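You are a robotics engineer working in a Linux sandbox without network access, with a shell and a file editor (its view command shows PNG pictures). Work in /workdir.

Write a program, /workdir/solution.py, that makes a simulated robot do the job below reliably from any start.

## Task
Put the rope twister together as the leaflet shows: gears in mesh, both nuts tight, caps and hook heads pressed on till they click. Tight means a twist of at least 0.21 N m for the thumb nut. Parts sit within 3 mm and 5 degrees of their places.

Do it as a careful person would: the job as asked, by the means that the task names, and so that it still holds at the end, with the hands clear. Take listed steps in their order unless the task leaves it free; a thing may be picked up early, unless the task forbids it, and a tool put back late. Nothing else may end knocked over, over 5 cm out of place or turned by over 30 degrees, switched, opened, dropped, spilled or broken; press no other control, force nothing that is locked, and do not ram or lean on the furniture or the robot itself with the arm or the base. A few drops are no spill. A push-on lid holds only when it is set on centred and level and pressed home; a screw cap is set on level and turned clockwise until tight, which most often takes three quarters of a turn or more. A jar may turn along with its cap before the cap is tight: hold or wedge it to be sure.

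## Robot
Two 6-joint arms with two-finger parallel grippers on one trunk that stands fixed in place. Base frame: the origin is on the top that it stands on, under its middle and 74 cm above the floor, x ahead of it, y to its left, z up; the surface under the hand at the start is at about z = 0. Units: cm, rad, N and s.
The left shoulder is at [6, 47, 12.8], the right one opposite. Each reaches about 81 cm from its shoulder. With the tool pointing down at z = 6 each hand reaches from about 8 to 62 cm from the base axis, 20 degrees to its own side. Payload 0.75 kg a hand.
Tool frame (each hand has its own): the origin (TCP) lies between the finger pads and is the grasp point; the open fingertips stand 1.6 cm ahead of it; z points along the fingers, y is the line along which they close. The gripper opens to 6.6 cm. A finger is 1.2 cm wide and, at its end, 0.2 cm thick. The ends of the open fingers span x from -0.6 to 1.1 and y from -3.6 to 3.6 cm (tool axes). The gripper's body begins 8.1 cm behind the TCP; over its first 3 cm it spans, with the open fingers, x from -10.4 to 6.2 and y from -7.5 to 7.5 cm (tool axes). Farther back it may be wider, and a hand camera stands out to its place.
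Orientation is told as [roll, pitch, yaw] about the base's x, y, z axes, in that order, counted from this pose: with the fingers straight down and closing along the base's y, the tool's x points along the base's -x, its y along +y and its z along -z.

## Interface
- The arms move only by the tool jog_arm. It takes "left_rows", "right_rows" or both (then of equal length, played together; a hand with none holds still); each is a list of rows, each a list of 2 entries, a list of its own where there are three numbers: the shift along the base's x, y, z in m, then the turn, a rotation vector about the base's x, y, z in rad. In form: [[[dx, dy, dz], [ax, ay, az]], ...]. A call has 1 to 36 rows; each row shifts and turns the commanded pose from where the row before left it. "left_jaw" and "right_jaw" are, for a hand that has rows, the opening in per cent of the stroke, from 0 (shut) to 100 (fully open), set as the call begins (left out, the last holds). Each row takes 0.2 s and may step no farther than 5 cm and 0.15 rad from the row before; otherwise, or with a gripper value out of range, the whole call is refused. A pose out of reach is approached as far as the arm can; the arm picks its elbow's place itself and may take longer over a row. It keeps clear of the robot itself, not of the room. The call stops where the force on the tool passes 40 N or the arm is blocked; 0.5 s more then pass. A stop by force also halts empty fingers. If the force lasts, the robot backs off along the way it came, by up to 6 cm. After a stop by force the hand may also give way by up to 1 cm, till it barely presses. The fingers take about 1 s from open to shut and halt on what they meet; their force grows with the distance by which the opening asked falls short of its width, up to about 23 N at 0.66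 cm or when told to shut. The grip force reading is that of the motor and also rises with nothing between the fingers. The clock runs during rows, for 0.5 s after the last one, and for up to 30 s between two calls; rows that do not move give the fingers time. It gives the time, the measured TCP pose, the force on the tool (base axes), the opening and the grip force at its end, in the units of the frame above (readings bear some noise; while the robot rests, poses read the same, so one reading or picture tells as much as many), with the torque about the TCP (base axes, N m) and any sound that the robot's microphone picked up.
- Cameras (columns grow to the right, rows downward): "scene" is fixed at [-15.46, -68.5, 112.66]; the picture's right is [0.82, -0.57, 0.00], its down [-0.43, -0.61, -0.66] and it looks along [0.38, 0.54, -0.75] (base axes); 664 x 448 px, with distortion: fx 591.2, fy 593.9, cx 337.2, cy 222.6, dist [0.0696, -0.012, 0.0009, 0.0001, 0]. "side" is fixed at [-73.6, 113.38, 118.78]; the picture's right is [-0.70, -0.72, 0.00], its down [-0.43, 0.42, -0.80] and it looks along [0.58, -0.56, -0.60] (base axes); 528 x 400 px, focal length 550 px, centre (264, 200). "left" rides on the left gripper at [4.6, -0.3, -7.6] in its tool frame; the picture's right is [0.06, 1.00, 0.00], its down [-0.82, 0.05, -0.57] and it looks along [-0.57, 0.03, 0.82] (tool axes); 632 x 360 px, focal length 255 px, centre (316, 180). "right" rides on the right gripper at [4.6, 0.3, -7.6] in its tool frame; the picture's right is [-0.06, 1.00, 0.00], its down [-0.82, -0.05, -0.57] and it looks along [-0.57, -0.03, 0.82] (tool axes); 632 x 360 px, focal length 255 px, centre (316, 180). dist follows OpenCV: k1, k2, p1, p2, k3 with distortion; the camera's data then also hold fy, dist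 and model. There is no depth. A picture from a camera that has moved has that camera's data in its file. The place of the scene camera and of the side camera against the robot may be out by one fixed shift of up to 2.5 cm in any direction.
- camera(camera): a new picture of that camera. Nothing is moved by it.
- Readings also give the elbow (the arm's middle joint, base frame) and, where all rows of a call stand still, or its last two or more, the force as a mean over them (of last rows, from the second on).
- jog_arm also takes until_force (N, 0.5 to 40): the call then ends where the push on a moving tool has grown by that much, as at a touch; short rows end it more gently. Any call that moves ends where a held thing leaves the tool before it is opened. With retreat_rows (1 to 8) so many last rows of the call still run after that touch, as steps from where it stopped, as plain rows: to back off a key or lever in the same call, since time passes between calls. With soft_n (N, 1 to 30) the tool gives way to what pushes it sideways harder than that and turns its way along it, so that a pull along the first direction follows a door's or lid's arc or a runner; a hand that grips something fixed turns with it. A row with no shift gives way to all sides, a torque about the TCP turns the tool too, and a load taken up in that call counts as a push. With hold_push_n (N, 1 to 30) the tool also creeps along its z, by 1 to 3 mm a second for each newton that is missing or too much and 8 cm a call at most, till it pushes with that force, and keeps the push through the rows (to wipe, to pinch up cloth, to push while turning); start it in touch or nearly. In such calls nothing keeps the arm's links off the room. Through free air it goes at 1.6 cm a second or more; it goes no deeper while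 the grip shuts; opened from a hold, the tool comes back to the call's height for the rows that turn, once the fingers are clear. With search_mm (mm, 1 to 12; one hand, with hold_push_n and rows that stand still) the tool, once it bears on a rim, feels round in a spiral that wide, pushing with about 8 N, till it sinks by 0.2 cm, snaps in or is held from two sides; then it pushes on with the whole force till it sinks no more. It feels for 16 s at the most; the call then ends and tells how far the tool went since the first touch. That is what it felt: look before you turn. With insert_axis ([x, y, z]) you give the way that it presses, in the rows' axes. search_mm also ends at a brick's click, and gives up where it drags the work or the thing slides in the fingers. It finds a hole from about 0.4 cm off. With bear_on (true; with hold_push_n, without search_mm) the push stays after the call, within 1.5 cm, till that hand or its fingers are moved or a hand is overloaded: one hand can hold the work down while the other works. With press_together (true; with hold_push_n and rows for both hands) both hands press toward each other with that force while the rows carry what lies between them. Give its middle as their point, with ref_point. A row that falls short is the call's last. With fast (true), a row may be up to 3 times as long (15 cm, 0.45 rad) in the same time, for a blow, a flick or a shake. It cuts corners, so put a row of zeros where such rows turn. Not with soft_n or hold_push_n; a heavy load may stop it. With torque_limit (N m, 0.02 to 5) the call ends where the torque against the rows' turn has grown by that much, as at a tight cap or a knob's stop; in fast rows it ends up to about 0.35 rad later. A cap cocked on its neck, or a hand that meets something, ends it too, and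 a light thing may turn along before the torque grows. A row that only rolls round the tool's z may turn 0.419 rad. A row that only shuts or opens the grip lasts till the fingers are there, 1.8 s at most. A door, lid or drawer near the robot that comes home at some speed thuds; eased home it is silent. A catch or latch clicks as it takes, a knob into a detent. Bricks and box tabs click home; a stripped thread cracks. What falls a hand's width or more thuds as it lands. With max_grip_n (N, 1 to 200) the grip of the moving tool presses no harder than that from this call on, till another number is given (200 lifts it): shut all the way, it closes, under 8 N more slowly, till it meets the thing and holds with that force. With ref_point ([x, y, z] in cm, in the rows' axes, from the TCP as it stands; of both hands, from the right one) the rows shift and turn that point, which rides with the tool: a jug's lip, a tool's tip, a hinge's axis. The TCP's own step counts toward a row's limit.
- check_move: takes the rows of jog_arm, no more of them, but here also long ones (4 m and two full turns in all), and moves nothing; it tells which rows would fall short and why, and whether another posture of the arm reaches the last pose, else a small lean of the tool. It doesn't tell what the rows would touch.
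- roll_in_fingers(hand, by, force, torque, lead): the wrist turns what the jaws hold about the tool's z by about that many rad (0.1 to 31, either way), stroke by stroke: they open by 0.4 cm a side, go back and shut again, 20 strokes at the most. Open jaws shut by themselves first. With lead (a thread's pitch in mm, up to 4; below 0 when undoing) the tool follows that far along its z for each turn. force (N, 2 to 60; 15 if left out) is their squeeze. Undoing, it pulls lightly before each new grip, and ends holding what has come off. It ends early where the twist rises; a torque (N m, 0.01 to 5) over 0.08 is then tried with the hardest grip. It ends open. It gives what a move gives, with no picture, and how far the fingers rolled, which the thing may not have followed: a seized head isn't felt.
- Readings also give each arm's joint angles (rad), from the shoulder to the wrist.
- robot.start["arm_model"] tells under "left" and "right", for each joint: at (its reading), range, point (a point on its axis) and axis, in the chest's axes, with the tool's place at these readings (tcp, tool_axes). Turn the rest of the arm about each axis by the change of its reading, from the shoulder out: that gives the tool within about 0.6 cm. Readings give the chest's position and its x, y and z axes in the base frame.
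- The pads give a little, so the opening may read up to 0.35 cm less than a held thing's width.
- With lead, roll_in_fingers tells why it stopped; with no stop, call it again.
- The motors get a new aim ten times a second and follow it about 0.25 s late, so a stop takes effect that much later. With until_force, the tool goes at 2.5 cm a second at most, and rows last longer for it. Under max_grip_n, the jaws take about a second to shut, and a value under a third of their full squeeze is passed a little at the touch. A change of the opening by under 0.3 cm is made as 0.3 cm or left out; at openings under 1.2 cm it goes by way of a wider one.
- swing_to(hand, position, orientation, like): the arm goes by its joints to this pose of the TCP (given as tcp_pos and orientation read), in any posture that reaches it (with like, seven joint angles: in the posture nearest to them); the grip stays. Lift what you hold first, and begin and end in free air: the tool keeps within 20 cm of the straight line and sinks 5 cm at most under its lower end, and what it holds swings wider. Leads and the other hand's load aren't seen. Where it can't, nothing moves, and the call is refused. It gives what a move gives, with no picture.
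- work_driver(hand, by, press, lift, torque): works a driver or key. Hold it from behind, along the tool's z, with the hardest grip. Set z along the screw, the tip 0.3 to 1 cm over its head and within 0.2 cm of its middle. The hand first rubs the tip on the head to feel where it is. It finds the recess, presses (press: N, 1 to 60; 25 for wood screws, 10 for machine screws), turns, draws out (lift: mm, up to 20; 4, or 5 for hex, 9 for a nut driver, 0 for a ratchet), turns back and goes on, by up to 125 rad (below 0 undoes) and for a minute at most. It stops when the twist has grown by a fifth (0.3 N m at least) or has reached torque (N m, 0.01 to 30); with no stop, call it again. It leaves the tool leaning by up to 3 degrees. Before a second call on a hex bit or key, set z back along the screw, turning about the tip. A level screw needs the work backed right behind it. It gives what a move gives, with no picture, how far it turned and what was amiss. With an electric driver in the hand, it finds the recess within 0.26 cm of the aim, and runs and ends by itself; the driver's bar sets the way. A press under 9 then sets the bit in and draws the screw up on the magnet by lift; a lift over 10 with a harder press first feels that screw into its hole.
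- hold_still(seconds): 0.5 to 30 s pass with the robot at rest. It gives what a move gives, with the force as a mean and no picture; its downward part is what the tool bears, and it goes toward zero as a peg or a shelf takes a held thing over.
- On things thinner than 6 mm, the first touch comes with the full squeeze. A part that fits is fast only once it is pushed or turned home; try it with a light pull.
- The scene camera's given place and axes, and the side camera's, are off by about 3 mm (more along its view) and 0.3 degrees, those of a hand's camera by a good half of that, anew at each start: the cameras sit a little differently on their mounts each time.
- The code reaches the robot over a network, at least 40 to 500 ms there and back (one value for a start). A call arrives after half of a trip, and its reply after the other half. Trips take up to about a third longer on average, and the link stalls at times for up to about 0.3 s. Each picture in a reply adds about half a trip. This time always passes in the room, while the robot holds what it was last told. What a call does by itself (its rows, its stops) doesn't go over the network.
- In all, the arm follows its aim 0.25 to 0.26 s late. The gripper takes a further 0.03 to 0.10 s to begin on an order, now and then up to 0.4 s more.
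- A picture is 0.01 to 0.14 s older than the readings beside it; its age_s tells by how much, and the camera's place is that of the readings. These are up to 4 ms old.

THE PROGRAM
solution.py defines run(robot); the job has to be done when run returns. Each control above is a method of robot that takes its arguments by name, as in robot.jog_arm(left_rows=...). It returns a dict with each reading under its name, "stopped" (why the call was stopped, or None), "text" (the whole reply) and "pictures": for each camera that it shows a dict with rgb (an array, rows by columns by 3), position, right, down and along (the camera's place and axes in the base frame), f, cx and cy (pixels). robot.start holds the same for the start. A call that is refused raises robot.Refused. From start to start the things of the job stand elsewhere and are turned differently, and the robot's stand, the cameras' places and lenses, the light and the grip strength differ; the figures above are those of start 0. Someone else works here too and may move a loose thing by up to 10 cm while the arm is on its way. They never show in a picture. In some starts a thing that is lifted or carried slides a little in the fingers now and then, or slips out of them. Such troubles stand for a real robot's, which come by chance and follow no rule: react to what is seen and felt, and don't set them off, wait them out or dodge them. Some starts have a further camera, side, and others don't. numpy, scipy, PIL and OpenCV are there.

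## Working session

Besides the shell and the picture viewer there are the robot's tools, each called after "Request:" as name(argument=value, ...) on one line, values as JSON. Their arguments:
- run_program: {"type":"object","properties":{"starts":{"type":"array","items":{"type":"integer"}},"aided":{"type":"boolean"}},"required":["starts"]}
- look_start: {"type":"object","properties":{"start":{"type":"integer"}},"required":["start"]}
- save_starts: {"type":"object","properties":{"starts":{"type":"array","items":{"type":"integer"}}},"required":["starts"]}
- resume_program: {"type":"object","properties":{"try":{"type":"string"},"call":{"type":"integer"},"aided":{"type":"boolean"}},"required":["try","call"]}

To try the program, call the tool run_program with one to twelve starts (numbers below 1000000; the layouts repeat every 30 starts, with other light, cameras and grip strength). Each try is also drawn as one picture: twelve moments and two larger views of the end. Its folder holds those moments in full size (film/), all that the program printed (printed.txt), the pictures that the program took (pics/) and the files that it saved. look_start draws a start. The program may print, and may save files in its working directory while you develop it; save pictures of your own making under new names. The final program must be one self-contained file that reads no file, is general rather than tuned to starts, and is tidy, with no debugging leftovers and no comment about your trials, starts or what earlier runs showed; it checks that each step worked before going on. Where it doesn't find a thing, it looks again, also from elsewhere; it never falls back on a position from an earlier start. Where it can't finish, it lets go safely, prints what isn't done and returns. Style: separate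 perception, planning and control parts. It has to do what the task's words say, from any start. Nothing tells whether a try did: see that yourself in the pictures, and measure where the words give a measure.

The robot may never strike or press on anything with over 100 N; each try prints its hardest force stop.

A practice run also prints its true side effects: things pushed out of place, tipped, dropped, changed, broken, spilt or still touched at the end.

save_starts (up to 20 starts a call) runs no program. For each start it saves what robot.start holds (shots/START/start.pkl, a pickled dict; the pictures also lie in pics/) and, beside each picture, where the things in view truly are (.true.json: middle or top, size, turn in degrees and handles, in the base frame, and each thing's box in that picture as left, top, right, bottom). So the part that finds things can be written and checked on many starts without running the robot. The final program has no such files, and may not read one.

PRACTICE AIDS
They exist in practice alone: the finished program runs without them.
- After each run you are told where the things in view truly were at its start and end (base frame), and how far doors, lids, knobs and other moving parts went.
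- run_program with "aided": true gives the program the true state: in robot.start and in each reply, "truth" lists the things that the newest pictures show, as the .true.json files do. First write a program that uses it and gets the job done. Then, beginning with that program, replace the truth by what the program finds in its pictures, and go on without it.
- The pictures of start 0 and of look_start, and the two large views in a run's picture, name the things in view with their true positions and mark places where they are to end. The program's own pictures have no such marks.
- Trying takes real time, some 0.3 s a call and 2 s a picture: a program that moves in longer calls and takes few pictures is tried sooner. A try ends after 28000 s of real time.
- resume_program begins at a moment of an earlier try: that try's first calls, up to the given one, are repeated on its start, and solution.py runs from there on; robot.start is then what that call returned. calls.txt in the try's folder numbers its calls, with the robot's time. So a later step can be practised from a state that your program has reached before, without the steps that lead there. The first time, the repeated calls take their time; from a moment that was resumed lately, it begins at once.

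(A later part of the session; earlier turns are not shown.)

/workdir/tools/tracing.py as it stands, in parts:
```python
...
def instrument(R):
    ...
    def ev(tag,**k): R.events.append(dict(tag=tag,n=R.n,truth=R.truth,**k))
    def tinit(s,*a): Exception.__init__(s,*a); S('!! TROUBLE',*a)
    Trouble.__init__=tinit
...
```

Request:
run_program(starts=[248,250,251,252,258,259,260,261,263,264,265,269])

```text
start 248: the program ran to its end; ended at 1465 s after 821 calls; force stops 0; side effects: none; picture: runs/042_start248/film.png
truly, at the start (base frame, cm): centre gear middle [22.5, 27.2, 1.7], turned -126.0 degrees; crank gear middle [23.9, -2.2, 3.2], turned 138.0 degrees; horseshoe plate middle [44.5, 40.3, 0.5], turned 133.0 degrees; small gear middle [29.2, -11.9, 2.0], turned 68.0 degrees; small gear middle [42.3, -14.1, 2.0], turned 41.0 degrees; small gear middle [32.9, -20.9, 2.0], turned 111.0 degrees; plate spacer middle [8.0, 33.5, 0.7], turned -172.0 degrees; plate spacer middle [22.8, 16.6, 0.7], turned -171.0 degrees; hook head middle [30.9, 33.6, 2.1], turned -178.0 degrees; hook head middle [32.0, 26.7, 2.1], turned -148.0 degrees; hook head middle [42.1, -2.1, 2.1], turned -3.0 degrees; thumb nut middle [37.9, -4.4, 0.9], turned -9.0 degrees; axle cap middle [35.9, -14.6, 0.8], turned 167.0 degrees; thumb nut middle [18.2, 13.6, 0.9], turned -164.0 degrees; axle cap middle [13.2, -2.4, 0.8], turned 118.0 degrees; dowel blank middle [47.0, -52.7, 2.8], turned -90.0 degrees
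truly, at the end (base frame, cm): centre gear middle [34.5, 14.7, 3.5], turned -172.0 degrees; crank gear middle [34.6, 7.6, 5.0], turned -78.0 degrees; horseshoe plate middle [34.5, 15.7, 3.6], turned -91.0 degrees; small gear middle [39.0, 12.1, 3.8], turned 82.0 degrees; small gear middle [30.0, 12.1, 3.8], turned 97.0 degrees; small gear middle [34.5, 19.9, 3.8], turned 167.0 degrees; plate spacer middle [30.0, 17.3, 2.4], turned 67.0 degrees; plate spacer middle [38.9, 17.4, 2.4], turned 99.0 degrees; hook head middle [39.0, 12.1, 6.6], turned 90.0 degrees; hook head middle [34.5, 20.0, 6.6], turned -125.0 degrees; hook head middle [30.0, 12.2, 6.6], turned 9.0 degrees; thumb nut middle [30.0, 17.4, 5.0], turned 94.0 degrees; axle cap middle [34.5, 8.0, 6.1], turned -29.0 degrees; thumb nut middle [39.0, 17.4, 5.0], turned -9.0 degrees; axle cap middle [34.5, 14.7, 6.1], turned 88.0 degrees; guide bridge middle [31.5, -30.8, 1.1], turned -90.0 degrees

start 250: the program ran to its end; ended at 1615 s after 841 calls; force stops 0; side effects: none; picture: runs/042_start250/film.png
truly, at the start (base frame, cm): centre gear middle [37.3, 32.8, 1.7], turned 131.0 degrees; crank gear middle [13.8, -11.7, 3.2], turned -30.0 degrees; horseshoe plate middle [37.0, 47.3, 0.5], turned -1.0 degrees; small gear middle [9.9, 17.5, 2.0], turned 112.0 degrees; small gear middle [24.1, -5.6, 2.0], turned -55.0 degrees; small gear middle [15.1, 8.9, 2.0], turned -107.0 degrees; plate spacer middle [13.3, 26.6, 0.7], turned -108.0 degrees; plate spacer middle [18.9, 43.7, 0.7], turned -125.0 degrees; hook head middle [17.3, 15.5, 2.1], turned 120.0 degrees; hook head middle [36.1, -0.6, 2.1], turned -174.0 degrees; hook head middle [24.9, -14.0, 2.1], turned 140.0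 degrees; thumb nut middle [44.9, -15.3, 0.9], turned -42.0 degrees; axle cap middle [32.2, -14.0, 0.8], turned -133.0 degrees; thumb nut middle [37.2, -6.2, 0.9], turned -27.0 degrees; axle cap middle [38.7, 4.9, 0.8], turned -120.0 degrees; dowel blank middle [42.0, -47.7, 2.8], turned -90.0 degrees
truly, at the end (base frame, cm): centre gear middle [29.5, 19.8, 3.5], turned 75.0 degrees; crank gear middle [29.5, 12.6, 5.0], turned -84.0 degrees; horseshoe plate middle [29.4, 20.6, 3.6], turned -90.0 degrees; small gear middle [29.5, 24.9, 3.8], turned 146.0 degrees; small gear middle [25.0, 17.1, 3.8], turned 171.0 degrees; small gear middle [34.0, 17.1, 3.8], turned -71.0 degrees; plate spacer middle [34.1, 22.3, 2.4], turned 177.0 degrees; hook head middle [34.0, 17.1, 6.6], turned 66.0 degrees; hook head middle [29.6, 24.9, 6.6], turned -24.0 degrees; hook head middle [25.0, 17.1, 6.6], turned 179.0 degrees; thumb nut middle [25.0, 22.4, 5.0], turned 61.0 degrees; axle cap middle [29.5, 12.9, 6.1], turned -118.0 degrees; thumb nut middle [34.0, 22.4, 5.0], turned 126.0 degrees; axle cap middle [29.5, 19.7, 6.1], turned 14.0 degrees; guide bridge middle [26.5, -25.8, 1.1], turned -90.0 degrees; grooved backer middle [39.5, -26.0, 1.5], turned -90.0 degrees

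start 251: the program ran to its end; ended at 1519 s after 848 calls; force stops 0; side effects: none; picture: runs/042_start251/film.png
truly, at the start (base frame, cm): centre gear middle [25.3, 39.6, 1.7], turned -53.0 degrees; crank gear middle [44.4, 28.5, 3.2], turned 67.0 degrees; horseshoe plate middle [49.6, 46.7, 0.5], turned 107.0 degrees; small gear middle [32.1, -20.9, 2.0], turned 96.0 degrees; small gear middle [21.0, -10.4, 2.0], turned -178.0 degrees; small gear middle [46.2, -12.4, 2.0], turned -111.0 degrees; plate spacer middle [8.4, 34.7, 0.7], turned 69.0 degrees; plate spacer middle [47.6, 13.9, 0.7], turned 173.0 degrees; hook head middle [17.1, 16.5, 2.1], turned -1.0 degrees; hook head middle [15.0, 9.7, 2.1], turned -168.0 degrees; hook head middle [16.3, -0.8, 2.1], turned -24.0 degrees; thumb nut middle [21.0, 5.4, 0.9], turned -56.0 degrees; axle cap middle [46.9, -17.3, 0.8], turned -87.0 degrees; thumb nut middle [48.2, -5.2, 0.9], turned 151.0 degrees; axle cap middle [58.1, -14.1, 0.8], turned -113.0 degrees; guide bridge middle [31.5, -30.8, 1.1], turned -90.0 degrees
truly, at the end (base frame, cm): centre gear middle [34.5, 14.8, 3.5], turned -122.0 degrees; crank gear middle [34.4, 7.6, 5.0], turned -111.0 degrees; horseshoe plate middle [34.5, 15.8, 3.6], turned -90.0 degrees; small gear middle [39.0, 12.2, 3.8], turned -158.0 degrees; small gear middle [30.0, 12.2, 3.8], turned -96.0 degrees; hook head middle [30.0, 12.2, 6.6], turned 66.0 degrees; hook head middle [39.0, 12.2, 6.6], turned -148.0 degrees; hook head middle [34.5, 20.0, 6.6], turned -24.0 degrees; thumb nut middle [39.0, 17.4, 5.0], turned 100.0 degrees; axle cap middle [34.5, 14.7, 6.1], turned 92.0 degrees; thumb nut middle [30.0, 17.4, 5.0], turned -15.0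 degrees; axle cap middle [34.5, 8.0, 6.1], turned -146.0 degrees; guide bridge middle [31.5, -30.8, 1.1], turned -90.0 degrees; grooved backer middle [44.5, -31.0, 1.5], turned -90.0 degrees; dowel blank middle [47.0, -52.7, 2.8], turned -90.0 degrees; single dowel rest middle [47.0, -52.7, 0.9], turned -90.0 degrees

start 252: the program ran to its end; ended at 1592 s after 811 calls; force stops 0; side effects: none; picture: runs/042_start252/film.png
truly, at the start (base frame, cm): centre gear middle [20.3, 8.9, 1.7], turned -37.0 degrees; crank gear middle [25.1, -5.1, 3.2], turned 173.0 degrees; horseshoe plate middle [37.3, 39.2, 0.5], turned -126.0 degrees; small gear middle [51.6, -21.1, 2.0], turned 135.0 degrees; small gear middle [43.8, -4.8, 2.0], turned -154.0 degrees; small gear middle [46.8, 25.7, 2.0], turned -123.0 degrees; plate spacer middle [20.0, 21.9, 0.7], turned -61.0 degrees; plate spacer middle [36.8, 26.4, 0.7], turned 143.0 degrees; hook head middle [12.7, 28.7, 2.1], turned 107.0 degrees; hook head middle [46.0, 14.6, 2.1], turned -101.0 degrees; hook head middle [15.7, 20.2, 2.1], turned -113.0 degrees; thumb nut middle [29.1, -13.3, 0.9], turned -172.0 degrees; axle cap middle [47.7, 2.2, 0.8], turned -104.0 degrees; thumb nut middle [16.2, -7.6, 0.9], turned -42.0 degrees; axle cap middle [40.8, -22.3, 0.8], turned -166.0 degrees; rope twister leaflet middle [61.7, 12.8, 13.3], turned -90.0 degrees
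truly, at the end (base frame, cm): centre gear middle [34.5, 14.8, 3.5], turned -55.0 degrees; crank gear middle [34.6, 7.6, 5.0], turned -74.0 degrees; horseshoe plate middle [34.4, 15.6, 3.6], turned -90.0 degrees; small gear middle [30.0, 12.1, 3.8], turned -164.0 degrees; small gear middle [34.5, 19.9, 3.8], turned -101.0 degrees; small gear middle [39.0, 12.1, 3.8], turned -129.0 degrees; plate spacer middle [29.9, 17.4, 2.4], turned -76.0 degrees; plate spacer middle [38.9, 17.3, 2.4], turned -112.0 degrees; hook head middle [34.4, 20.0, 6.6], turned -146.0 degrees; hook head middle [30.0, 12.1, 6.6], turned 90.0 degrees; hook head middle [39.0, 12.2, 6.6], turned 146.0 degrees; thumb nut middle [30.0, 17.3, 5.0], turned -84.0 degrees; axle cap middle [34.5, 8.0, 6.1], turned 1.0 degrees; thumb nut middle [39.0, 17.3, 5.0], turned 136.0 degrees; axle cap middle [34.5, 14.7, 6.1], turned -166.0 degrees; guide bridge middle [31.5, -30.8, 1.1], turned -90.0 degrees

start 258: the program ran to its end; ended at 2871 s after 1329 calls; force stops 1, the hardest at 53 N; side effects: none; picture: runs/042_start258/film.png
truly, at the start (base frame, cm): centre gear middle [16.1, 19.6, 1.7], turned 100.0 degrees; crank gear middle [29.6, -7.1, 3.2], turned 78.0 degrees; horseshoe plate middle [43.5, 33.7, 0.5], turned -90.0 degrees; small gear middle [32.4, 28.7, 2.0], turned -22.0 degrees; small gear middle [33.5, -20.1, 2.0], turned 134.0 degrees; small gear middle [46.2, -2.1, 2.0], turned 140.0 degrees; plate spacer middle [28.3, 35.1, 0.7], turned -89.0 degrees; plate spacer middle [29.8, 46.5, 0.7], turned 51.0 degrees; hook head middle [21.6, 31.7, 2.1], turned -132.0 degrees; hook head middle [14.0, 7.2, 2.1], turned -58.0 degrees; hook head middle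 [38.5, -6.4, 2.1], turned 178.0 degrees; thumb nut middle [20.5, -9.1, 0.9], turned -77.0 degrees; axle cap middle [46.6, 22.6, 0.8], turned -140.0 degrees; thumb nut middle [40.1, -21.7, 0.9], turned -41.0 degrees; axle cap middle [22.9, 10.1, 0.8], turned 162.0 degrees; dowel blank middle [47.0, -52.7, 2.8], turned -90.0 degrees
truly, at the end (base frame, cm): centre gear middle [34.5, 14.7, 3.5], turned 71.0 degrees; crank gear middle [34.5, 7.6, 5.0], turned -83.0 degrees; horseshoe plate middle [34.5, 15.7, 3.6], turned -90.0 degrees; small gear middle [39.0, 12.1, 3.8], turned -12.0 degrees; small gear middle [34.5, 19.9, 3.8], turned -160.0 degrees; small gear middle [30.0, 12.2, 3.8], turned -179.0 degrees; plate spacer middle [30.0, 17.3, 2.4], turned -91.0 degrees; plate spacer middle [39.0, 17.4, 2.4], turned -100.0 degrees; hook head middle [39.0, 12.1, 6.6], turned -134.0 degrees; hook head middle [34.5, 20.0, 6.6], turned 45.0 degrees; hook head middle [29.9, 12.2, 6.6], turned -158.0 degrees; thumb nut middle [39.0, 17.3, 5.0], turned 69.0 degrees; axle cap middle [34.5, 14.7, 6.1], turned -124.0 degrees; thumb nut middle [30.0, 17.4, 5.0], turned 28.0 degrees; axle cap middle [34.5, 7.9, 6.1], turned -78.0 degrees; guide bridge middle [31.5, -30.8, 1.1], turned -90.0 degrees

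start 259: the program ran to its end; ended at 1788 s after 915 calls; force stops 0; side effects: none; picture: runs/042_start259/film.png
truly, at the start (base frame, cm): centre gear middle [16.3, 26.3, 1.7], turned 130.0 degrees; crank gear middle [19.9, 3.8, 3.2], turned 158.0 degrees; horseshoe plate middle [40.9, 35.4, 0.5], turned -90.0 degrees; small gear middle [46.5, -19.9, 2.0], turned 176.0 degrees; small gear middle [22.9, -5.5, 2.0], turned 100.0 degrees; small gear middle [29.0, -21.2, 2.0], turned -154.0 degrees; plate spacer middle [29.1, 37.5, 0.7], turned 15.0 degrees; plate spacer middle [29.6, 26.5, 0.7], turned 17.0 degrees; hook head middle [36.2, 46.5, 2.1], turned -126.0 degrees; hook head middle [22.1, 42.6, 2.1], turned 122.0 degrees; hook head middle [18.5, 15.8, 2.1], turned 84.0 degrees; thumb nut middle [43.4, -9.1, 0.9], turned -146.0 degrees; axle cap middle [29.8, -7.1, 0.8], turned -179.0 degrees; thumb nut middle [12.4, -9.8, 0.9], turned -142.0 degrees; axle cap middle [34.8, -2.7, 0.8], turned 58.0 degrees; dowel blank middle [47.0, -52.7, 2.8], turned -90.0 degrees
truly, at the end (base frame, cm): centre gear middle [34.5, 14.8, 3.5], turned 105.0 degrees; crank gear middle [34.4, 7.6, 5.0], turned -96.0 degrees; horseshoe plate middle [34.4, 15.7, 3.6], turned -90.0 degrees; small gear middle [30.0, 12.1, 3.8], turned -117.0 degrees; small gear middle [39.0, 12.1, 3.8], turned -82.0 degrees; small gear middle [34.5, 19.9, 3.8], turned -62.0 degrees; plate spacer middle [38.9, 17.4, 2.4], turned -105.0 degrees; plate spacer middle [29.9, 17.4, 2.4], turned 62.0 degrees; hook head middle [34.5, 19.9, 6.6], turned 168.0 degrees; hook head middle [39.0, 12.1, 6.6], turned 157.0 degrees; hook head middle [30.0, 12.2, 6.6], turned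 158.0 degrees; thumb nut middle [30.0, 17.3, 5.0], turned -54.0 degrees; axle cap middle [34.5, 8.0, 6.1], turned 152.0 degrees; thumb nut middle [39.0, 17.3, 5.0], turned 61.0 degrees; axle cap middle [34.5, 14.7, 6.1], turned -77.0 degrees; guide bridge middle [31.5, -30.8, 1.1], turned -90.0 degrees

start 260: the program ran to its end; ended at 1360 s after 761 calls; force stops 0; side effects: none; picture: runs/042_start260/film.png
truly, at the start (base frame, cm): centre gear middle [30.6, 31.5, 1.7], turned 55.0 degrees; crank gear middle [13.7, 11.8, 3.2], turned -178.0 degrees; horseshoe plate middle [47.4, 44.7, 0.5], turned -32.0 degrees; small gear middle [31.3, -21.6, 2.0], turned 50.0 degrees; small gear middle [48.2, -18.3, 2.0], turned -105.0 degrees; small gear middle [46.6, 2.0, 2.0], turned -120.0 degrees; plate spacer middle [20.3, 6.4, 0.7], turned -179.0 degrees; plate spacer middle [23.6, 12.9, 0.7], turned 147.0 degrees; hook head middle [43.7, 14.5, 2.1], turned 21.0 degrees; hook head middle [47.0, 32.3, 2.1], turned -43.0 degrees; hook head middle [32.1, -4.8, 2.1], turned -171.0 degrees; thumb nut middle [27.6, -3.2, 0.9], turned 114.0 degrees; axle cap middle [42.3, -9.3, 0.8], turned 51.0 degrees; thumb nut middle [57.6, -19.9, 0.9], turned -23.0 degrees; axle cap middle [47.6, 8.1, 0.8], turned -169.0 degrees; guide bridge middle [31.5, -30.8, 1.1], turned -90.0 degrees
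truly, at the end (base frame, cm): centre gear middle [34.5, 14.7, 3.5], turned 71.0 degrees; crank gear middle [34.4, 7.6, 5.0], turned -101.0 degrees; horseshoe plate middle [34.5, 15.7, 3.6], turned -90.0 degrees; small gear middle [39.0, 12.1, 3.8], turned 84.0 degrees; small gear middle [34.5, 19.9, 3.8], turned -28.0 degrees; small gear middle [30.0, 12.1, 3.8], turned -127.0 degrees; plate spacer middle [38.9, 17.3, 2.4], turned 106.0 degrees; plate spacer middle [30.0, 17.3, 2.4], turned 132.0 degrees; hook head middle [30.0, 12.1, 6.6], turned -158.0 degrees; hook head middle [39.0, 12.1, 6.6], turned -101.0 degrees; hook head middle [34.5, 19.9, 6.6], turned 78.0 degrees; thumb nut middle [39.0, 17.4, 5.0], turned -110.0 degrees; axle cap middle [34.5, 8.0, 6.1], turned 53.0 degrees; thumb nut middle [30.0, 17.4, 5.0], turned 161.0 degrees; axle cap middle [34.5, 14.7, 6.1], turned -79.0 degrees; guide bridge middle [31.5, -30.8, 1.1], turned -90.0 degrees

start 261: the program ran to its end; ended at 1988 s after 1053 calls; force stops 0; side effects: none; picture: runs/042_start261/film.png
truly, at the start (base frame, cm): centre gear middle [6.9, 25.5, 1.7], turned 85.0 degrees; crank gear middle [53.7, -16.4, 3.2], turned -176.0 degrees; horseshoe plate middle [43.3, 33.6, 0.5], turned -88.0 degrees; small gear middle [17.6, -22.4, 2.0], turned -134.0 degrees; small gear middle [30.1, -7.1, 2.0], turned -3.0 degrees; small gear middle [14.8, 11.5, 2.0], turned 149.0 degrees; plate spacer middle [22.1, 49.2, 0.7], turned -80.0 degrees; plate spacer middle [33.3, 31.5, 0.7], turned 71.0 degrees; hook head middle [43.8, 19.9, 2.1], turned -4.0 degrees; hook head middle [32.2, 43.0, 2.1], turned 165.0 degrees; hook head middle [20.3, 2.6, 2.1], turned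 164.0 degrees; thumb nut middle [35.3, -11.4, 0.9], turned 176.0 degrees; axle cap middle [29.6, -14.0, 0.8], turned -152.0 degrees; thumb nut middle [37.5, -6.5, 0.9], turned 107.0 degrees; axle cap middle [29.5, 29.1, 0.8], turned 103.0 degrees; dowel blank middle [47.0, -52.7, 2.8], turned -90.0 degrees
truly, at the end (base frame, cm): centre gear middle [34.5, 14.7, 3.5], turned 122.0 degrees; crank gear middle [34.6, 7.6, 5.0], turned -72.0 degrees; horseshoe plate middle [34.5, 15.7, 3.6], turned -91.0 degrees; small gear middle [30.0, 12.2, 3.8], turned -113.0 degrees; small gear middle [34.5, 20.0, 3.8], turned 46.0 degrees; small gear middle [39.0, 12.1, 3.8], turned -174.0 degrees; plate spacer middle [30.0, 17.4, 2.4], turned 55.0 degrees; hook head middle [29.9, 12.1, 6.6], turned -47.0 degrees; hook head middle [34.5, 20.0, 6.6], turned 144.0 degrees; hook head middle [39.0, 12.2, 6.6], turned -136.0 degrees; thumb nut middle [39.0, 17.3, 5.0], turned 19.0 degrees; axle cap middle [34.5, 8.0, 6.1], turned -91.0 degrees; thumb nut middle [30.0, 17.3, 5.0], turned -52.0 degrees; axle cap middle [34.5, 14.8, 6.1], turned -176.0 degrees; guide bridge middle [31.5, -30.8, 1.1], turned -90.0 degrees; grooved backer middle [44.5, -31.0, 1.5], turned -90.0 degrees

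start 263: the program ran to its end; ended at 1452 s after 786 calls; force stops 0; side effects: none; picture: runs/042_start263/film.png
truly, at the start (base frame, cm): centre gear middle [18.6, 27.8, 1.7], turned 50.0 degrees; crank gear middle [21.0, -3.2, 3.2], turned -14.0 degrees; horseshoe plate middle [39.4, 33.7, 0.5], turned 178.0 degrees; small gear middle [48.6, -17.6, 2.0], turned 38.0 degrees; small gear middle [38.5, -18.7, 2.0], turned 82.0 degrees; small gear middle [35.6, -10.6, 2.0], turned 160.0 degrees; plate spacer middle [20.7, 38.0, 0.7], turned 121.0 degrees; plate spacer middle [28.8, 31.7, 0.7], turned 37.0 degrees; hook head middle [55.3, -4.9, 2.1], turned 124.0 degrees; hook head middle [30.6, -2.2, 2.1], turned 115.0 degrees; hook head middle [24.9, 10.8, 2.1], turned -81.0 degrees; thumb nut middle [18.5, 9.3, 0.9], turned 55.0 degrees; axle cap middle [17.7, 15.5, 0.8], turned 94.0 degrees; thumb nut middle [45.2, -0.3, 0.9], turned -87.0 degrees; axle cap middle [43.2, -9.2, 0.8], turned 10.0 degrees; dowel blank middle [47.0, -52.7, 2.8], turned -90.0 degrees
truly, at the end (base frame, cm): centre gear middle [34.5, 14.8, 3.5], turned 88.0 degrees; crank gear middle [34.6, 7.6, 5.0], turned -74.0 degrees; horseshoe plate middle [34.5, 15.7, 3.6], turned -90.0 degrees; small gear middle [30.0, 12.2, 3.8], turned 101.0 degrees; small gear middle [34.5, 19.9, 3.8], turned 162.0 degrees; small gear middle [39.0, 12.1, 3.8], turned -134.0 degrees; plate spacer middle [38.9, 17.3, 2.4], turned 1.0 degrees; plate spacer middle [30.0, 17.4, 2.4], turned 37.0 degrees; hook head middle [30.0, 12.2, 6.6], turned 145.0 degrees; hook head middle [39.0, 12.1, 6.6], turned -23.0 degrees; hook head middle [34.4, 19.9, 6.6], turned -101.0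 degrees; thumb nut middle [39.0, 17.3, 5.0], turned -153.0 degrees; axle cap middle [34.5, 14.8, 6.1], turned -175.0 degrees; thumb nut middle [30.0, 17.3, 5.0], turned -13.0 degrees; axle cap middle [34.5, 7.9, 6.1], turned 41.0 degrees; guide bridge middle [31.5, -30.8, 1.1], turned -90.0 degrees

start 264: the program ran to its end; ended at 1503 s after 807 calls; force stops 0; side effects: none; picture: runs/042_start264/film.png
truly, at the start (base frame, cm): centre gear middle [16.9, 12.2, 1.7], turned -94.0 degrees; crank gear middle [21.6, -6.2, 3.2], turned 115.0 degrees; horseshoe plate middle [41.0, 35.7, 0.5], turned -56.0 degrees; small gear middle [34.8, -2.5, 2.0], turned 110.0 degrees; small gear middle [49.4, -17.0, 2.0], turned -142.0 degrees; small gear middle [42.4, -10.0, 2.0], turned 26.0 degrees; plate spacer middle [13.5, 33.4, 0.7], turned -154.0 degrees; plate spacer middle [17.0, 37.6, 0.7], turned -128.0 degrees; hook head middle [47.3, 13.5, 2.1], turned 84.0 degrees; hook head middle [24.9, 27.6, 2.1], turned -168.0 degrees; hook head middle [23.0, 19.7, 2.1], turned -149.0 degrees; thumb nut middle [8.1, 5.0, 0.9], turned 154.0 degrees; axle cap middle [41.5, -3.2, 0.8], turned -72.0 degrees; thumb nut middle [35.0, -17.9, 0.9], turned 169.0 degrees; axle cap middle [22.3, 1.9, 0.8], turned -175.0 degrees; dowel blank middle [47.0, -52.7, 2.8], turned -90.0 degrees
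truly, at the end (base frame, cm): centre gear middle [34.5, 14.8, 3.5], turned -25.0 degrees; crank gear middle [34.5, 7.6, 5.0], turned -85.0 degrees; horseshoe plate middle [34.4, 15.7, 3.6], turned -90.0 degrees; small gear middle [39.0, 12.2, 3.8], turned -106.0 degrees; small gear middle [30.0, 12.1, 3.8], turned -50.0 degrees; small gear middle [34.5, 20.0, 3.8], turned 97.0 degrees; plate spacer middle [38.9, 17.3, 2.4], turned -64.0 degrees; plate spacer middle [30.0, 17.4, 2.4], turned -128.0 degrees; hook head middle [30.0, 12.2, 6.6], turned 157.0 degrees; hook head middle [38.9, 12.2, 6.6], turned -134.0 degrees; hook head middle [34.5, 20.0, 6.6], turned -158.0 degrees; thumb nut middle [30.0, 17.3, 5.0], turned -150.0 degrees; axle cap middle [34.5, 7.9, 6.1], turned -44.0 degrees; thumb nut middle [39.0, 17.4, 5.0], turned -8.0 degrees; axle cap middle [34.5, 14.7, 6.1], turned -55.0 degrees; guide bridge middle [31.5, -30.8, 1.1], turned -90.0 degrees

start 265: the program ran to its end; ended at 1831 s after 827 calls; force stops 0; side effects: none; picture: runs/042_start265/film.png
truly, at the start (base frame, cm): centre gear middle [20.5, 21.6, 1.7], turned -77.0 degrees; crank gear middle [18.1, 5.4, 3.2], turned -48.0 degrees; horseshoe plate middle [41.7, 33.9, 0.5], turned -82.0 degrees; small gear middle [23.1, -7.8, 2.0], turned -24.0 degrees; small gear middle [55.7, -15.5, 2.0], turned -121.0 degrees; small gear middle [37.1, -15.2, 2.0], turned -1.0 degrees; plate spacer middle [37.4, 44.0, 0.7], turned -84.0 degrees; plate spacer middle [20.3, 32.0, 0.7], turned -145.0 degrees; hook head middle [27.5, 37.0, 2.1], turned -92.0 degrees; hook head middle [29.7, 30.8, 2.1], turned 41.0 degrees; hook head middle [29.9, 42.6, 2.1],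 turned 130.0 degrees; thumb nut middle [27.6, -13.8, 0.9], turned 27.0 degrees; axle cap middle [31.5, -7.2, 0.8], turned -45.0 degrees; thumb nut middle [46.7, 7.0, 0.9], turned -15.0 degrees; axle cap middle [46.3, 0.5, 0.8], turned -125.0 degrees; dowel blank middle [47.0, -52.7, 2.8], turned -90.0 degrees
truly, at the end (base frame, cm): centre gear middle [34.5, 14.8, 3.5], turned -95.0 degrees; crank gear middle [34.6, 7.6, 5.0], turned -73.0 degrees; horseshoe plate middle [34.4, 15.7, 3.6], turned -90.0 degrees; small gear middle [39.0, 12.2, 3.8], turned 132.0 degrees; small gear middle [30.0, 12.2, 3.8], turned -72.0 degrees; small gear middle [34.5, 19.9, 3.8], turned 84.0 degrees; hook head middle [30.0, 12.2, 6.6], turned -34.0 degrees; hook head middle [39.0, 12.1, 6.6], turned -55.0 degrees; hook head middle [34.5, 19.9, 6.6], turned 90.0 degrees; thumb nut middle [30.0, 17.4, 5.0], turned -155.0 degrees; axle cap middle [34.5, 14.7, 6.1], turned -59.0 degrees; thumb nut middle [39.0, 17.4, 5.0], turned -146.0 degrees; axle cap middle [34.5, 8.0, 6.1], turned -95.0 degrees; guide bridge middle [31.5, -30.8, 1.1], turned -90.0 degrees; grooved backer middle [44.5, -31.0, 1.5], turned -90.0 degrees; dowel blank middle [47.0, -52.7, 2.8], turned -90.0 degrees

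start 269: the program ran to its end; ended at 1395 s after 819 calls; force stops 0; side effects: none; picture: runs/042_start269/film.png
truly, at the start (base frame, cm): centre gear middle [12.5, 20.9, 1.7], turned -84.0 degrees; crank gear middle [18.8, -3.7, 3.2], turned 6.0 degrees; horseshoe plate middle [39.3, 44.0, 0.5], turned 16.0 degrees; small gear middle [56.0, -15.7, 2.0], turned 81.0 degrees; small gear middle [21.5, 17.9, 2.0], turned -159.0 degrees; small gear middle [37.8, -11.7, 2.0], turned -22.0 degrees; plate spacer middle [22.0, 45.8, 0.7], turned -122.0 degrees; plate spacer middle [33.4, 30.9, 0.7], turned 41.0 degrees; hook head middle [31.1, -5.4, 2.1], turned -61.0 degrees; hook head middle [22.8, 26.6, 2.1], turned 39.0 degrees; hook head middle [29.8, -12.0, 2.1], turned -135.0 degrees; thumb nut middle [14.8, -17.6, 0.9], turned -2.0 degrees; axle cap middle [42.1, 33.2, 0.8], turned -83.0 degrees; thumb nut middle [43.6, -12.1, 0.9], turned -14.0 degrees; axle cap middle [24.0, -10.5, 0.8], turned 72.0 degrees; dowel blank middle [47.0, -52.7, 2.8], turned -90.0 degrees
truly, at the end (base frame, cm): centre gear middle [34.5, 14.7, 3.5], turned -69.0 degrees; crank gear middle [34.6, 7.6, 5.0], turned -79.0 degrees; horseshoe plate middle [34.4, 15.7, 3.6], turned -90.0 degrees; small gear middle [30.0, 12.2, 3.8], turned 136.0 degrees; small gear middle [39.0, 12.2, 3.8], turned -142.0 degrees; small gear middle [34.5, 20.0, 3.8], turned 19.0 degrees; plate spacer middle [30.0, 17.3, 2.4], turned 28.0 degrees; plate spacer middle [39.0, 17.4, 2.4], turned 101.0 degrees; hook head middle [34.5, 20.0, 6.6], turned -79.0 degrees; hook head middle [39.0, 12.2, 6.6], turned -35.0 degrees; hook head middle [29.9, 12.2, 6.6], turned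 -170.0 degrees; thumb nut middle [39.0, 17.4, 5.0], turned 129.0 degrees; axle cap middle [34.5, 14.7, 6.1], turned -128.0 degrees; thumb nut middle [30.0, 17.4, 5.0], turned 161.0 degrees; axle cap middle [34.5, 7.9, 6.1], turned 88.0 degrees; guide bridge middle [31.5, -30.8, 1.1], turned -90.0 degrees
```

```bash
cd /workdir; for d in runs/042_start*; do echo "$d: $(grep -c '^SEARCH$' $d/log.txt) searches; $(grep 'TROUBLE' $d/log.txt | sed 's/!! TROUBLE//' | tr '\n' ';')  LOWERfail $(grep -c 'LOWER.*False' $d/log.txt)"; done | cut -c1-420; grep -n -i "force" runs/042_start258/log.txt | cut -c1-260
```

```text
runs/042_start248: 0 searches;   LOWERfail 0
runs/042_start250: 1 searches;  a part is not where it should be;  LOWERfail 0
runs/042_start251: 0 searches;   LOWERfail 0
runs/042_start252: 1 searches;  a part is not where it should be;  LOWERfail 0
runs/042_start258: 7 searches;  no thumb nut is to be seen within reach; the fingers did not get round the thumb nut; the fingers did not close on the thumb nut;  LOWERfail 0
runs/042_start259: 2 searches;  the left arm was stopped on its way;  LOWERfail 0
runs/042_start260: 0 searches;   LOWERfail 0
runs/042_start261: 3 searches;   LOWERfail 2
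runs/042_start263: 0 searches;   LOWERfail 0
runs/042_start264: 0 searches;   LOWERfail 1
runs/042_start265: 1 searches;  a part is not where it should be;  LOWERfail 0
runs/042_start269: 0 searches;   LOWERfail 0
1169:# 821 t1814 jog_ l 1 [0. 0. 0.] {'left_jaw': 0.0} -> [20.14, 17.2, 2.9] F [0.5, -0.4, 0.9] op 4.12 stopped in row 1 (left hand): the force on the tool passed its limit at 53 N (the readings are from after the stop); the commanded pose is now the measured 
```

```bash
cd /workdir && ls && cat solution.py | head -20 && ls runs | tail -15 && diff -r src /tmp/src_042 && echo same
```

```text
fallback_034.py.txt
fallback_041.py.txt
pics
runs
shots
solution.py
src
start0
tmp
tools
import sys; sys.path.insert(0,'/workdir/tools')
from tracing import traced
run=traced()
041_start226
041_start232
041_start237
042_start248
042_start250
042_start251
042_start252
042_start258
042_start259
042_start260
042_start261
042_start263
042_start264
042_start265
042_start269
same
```

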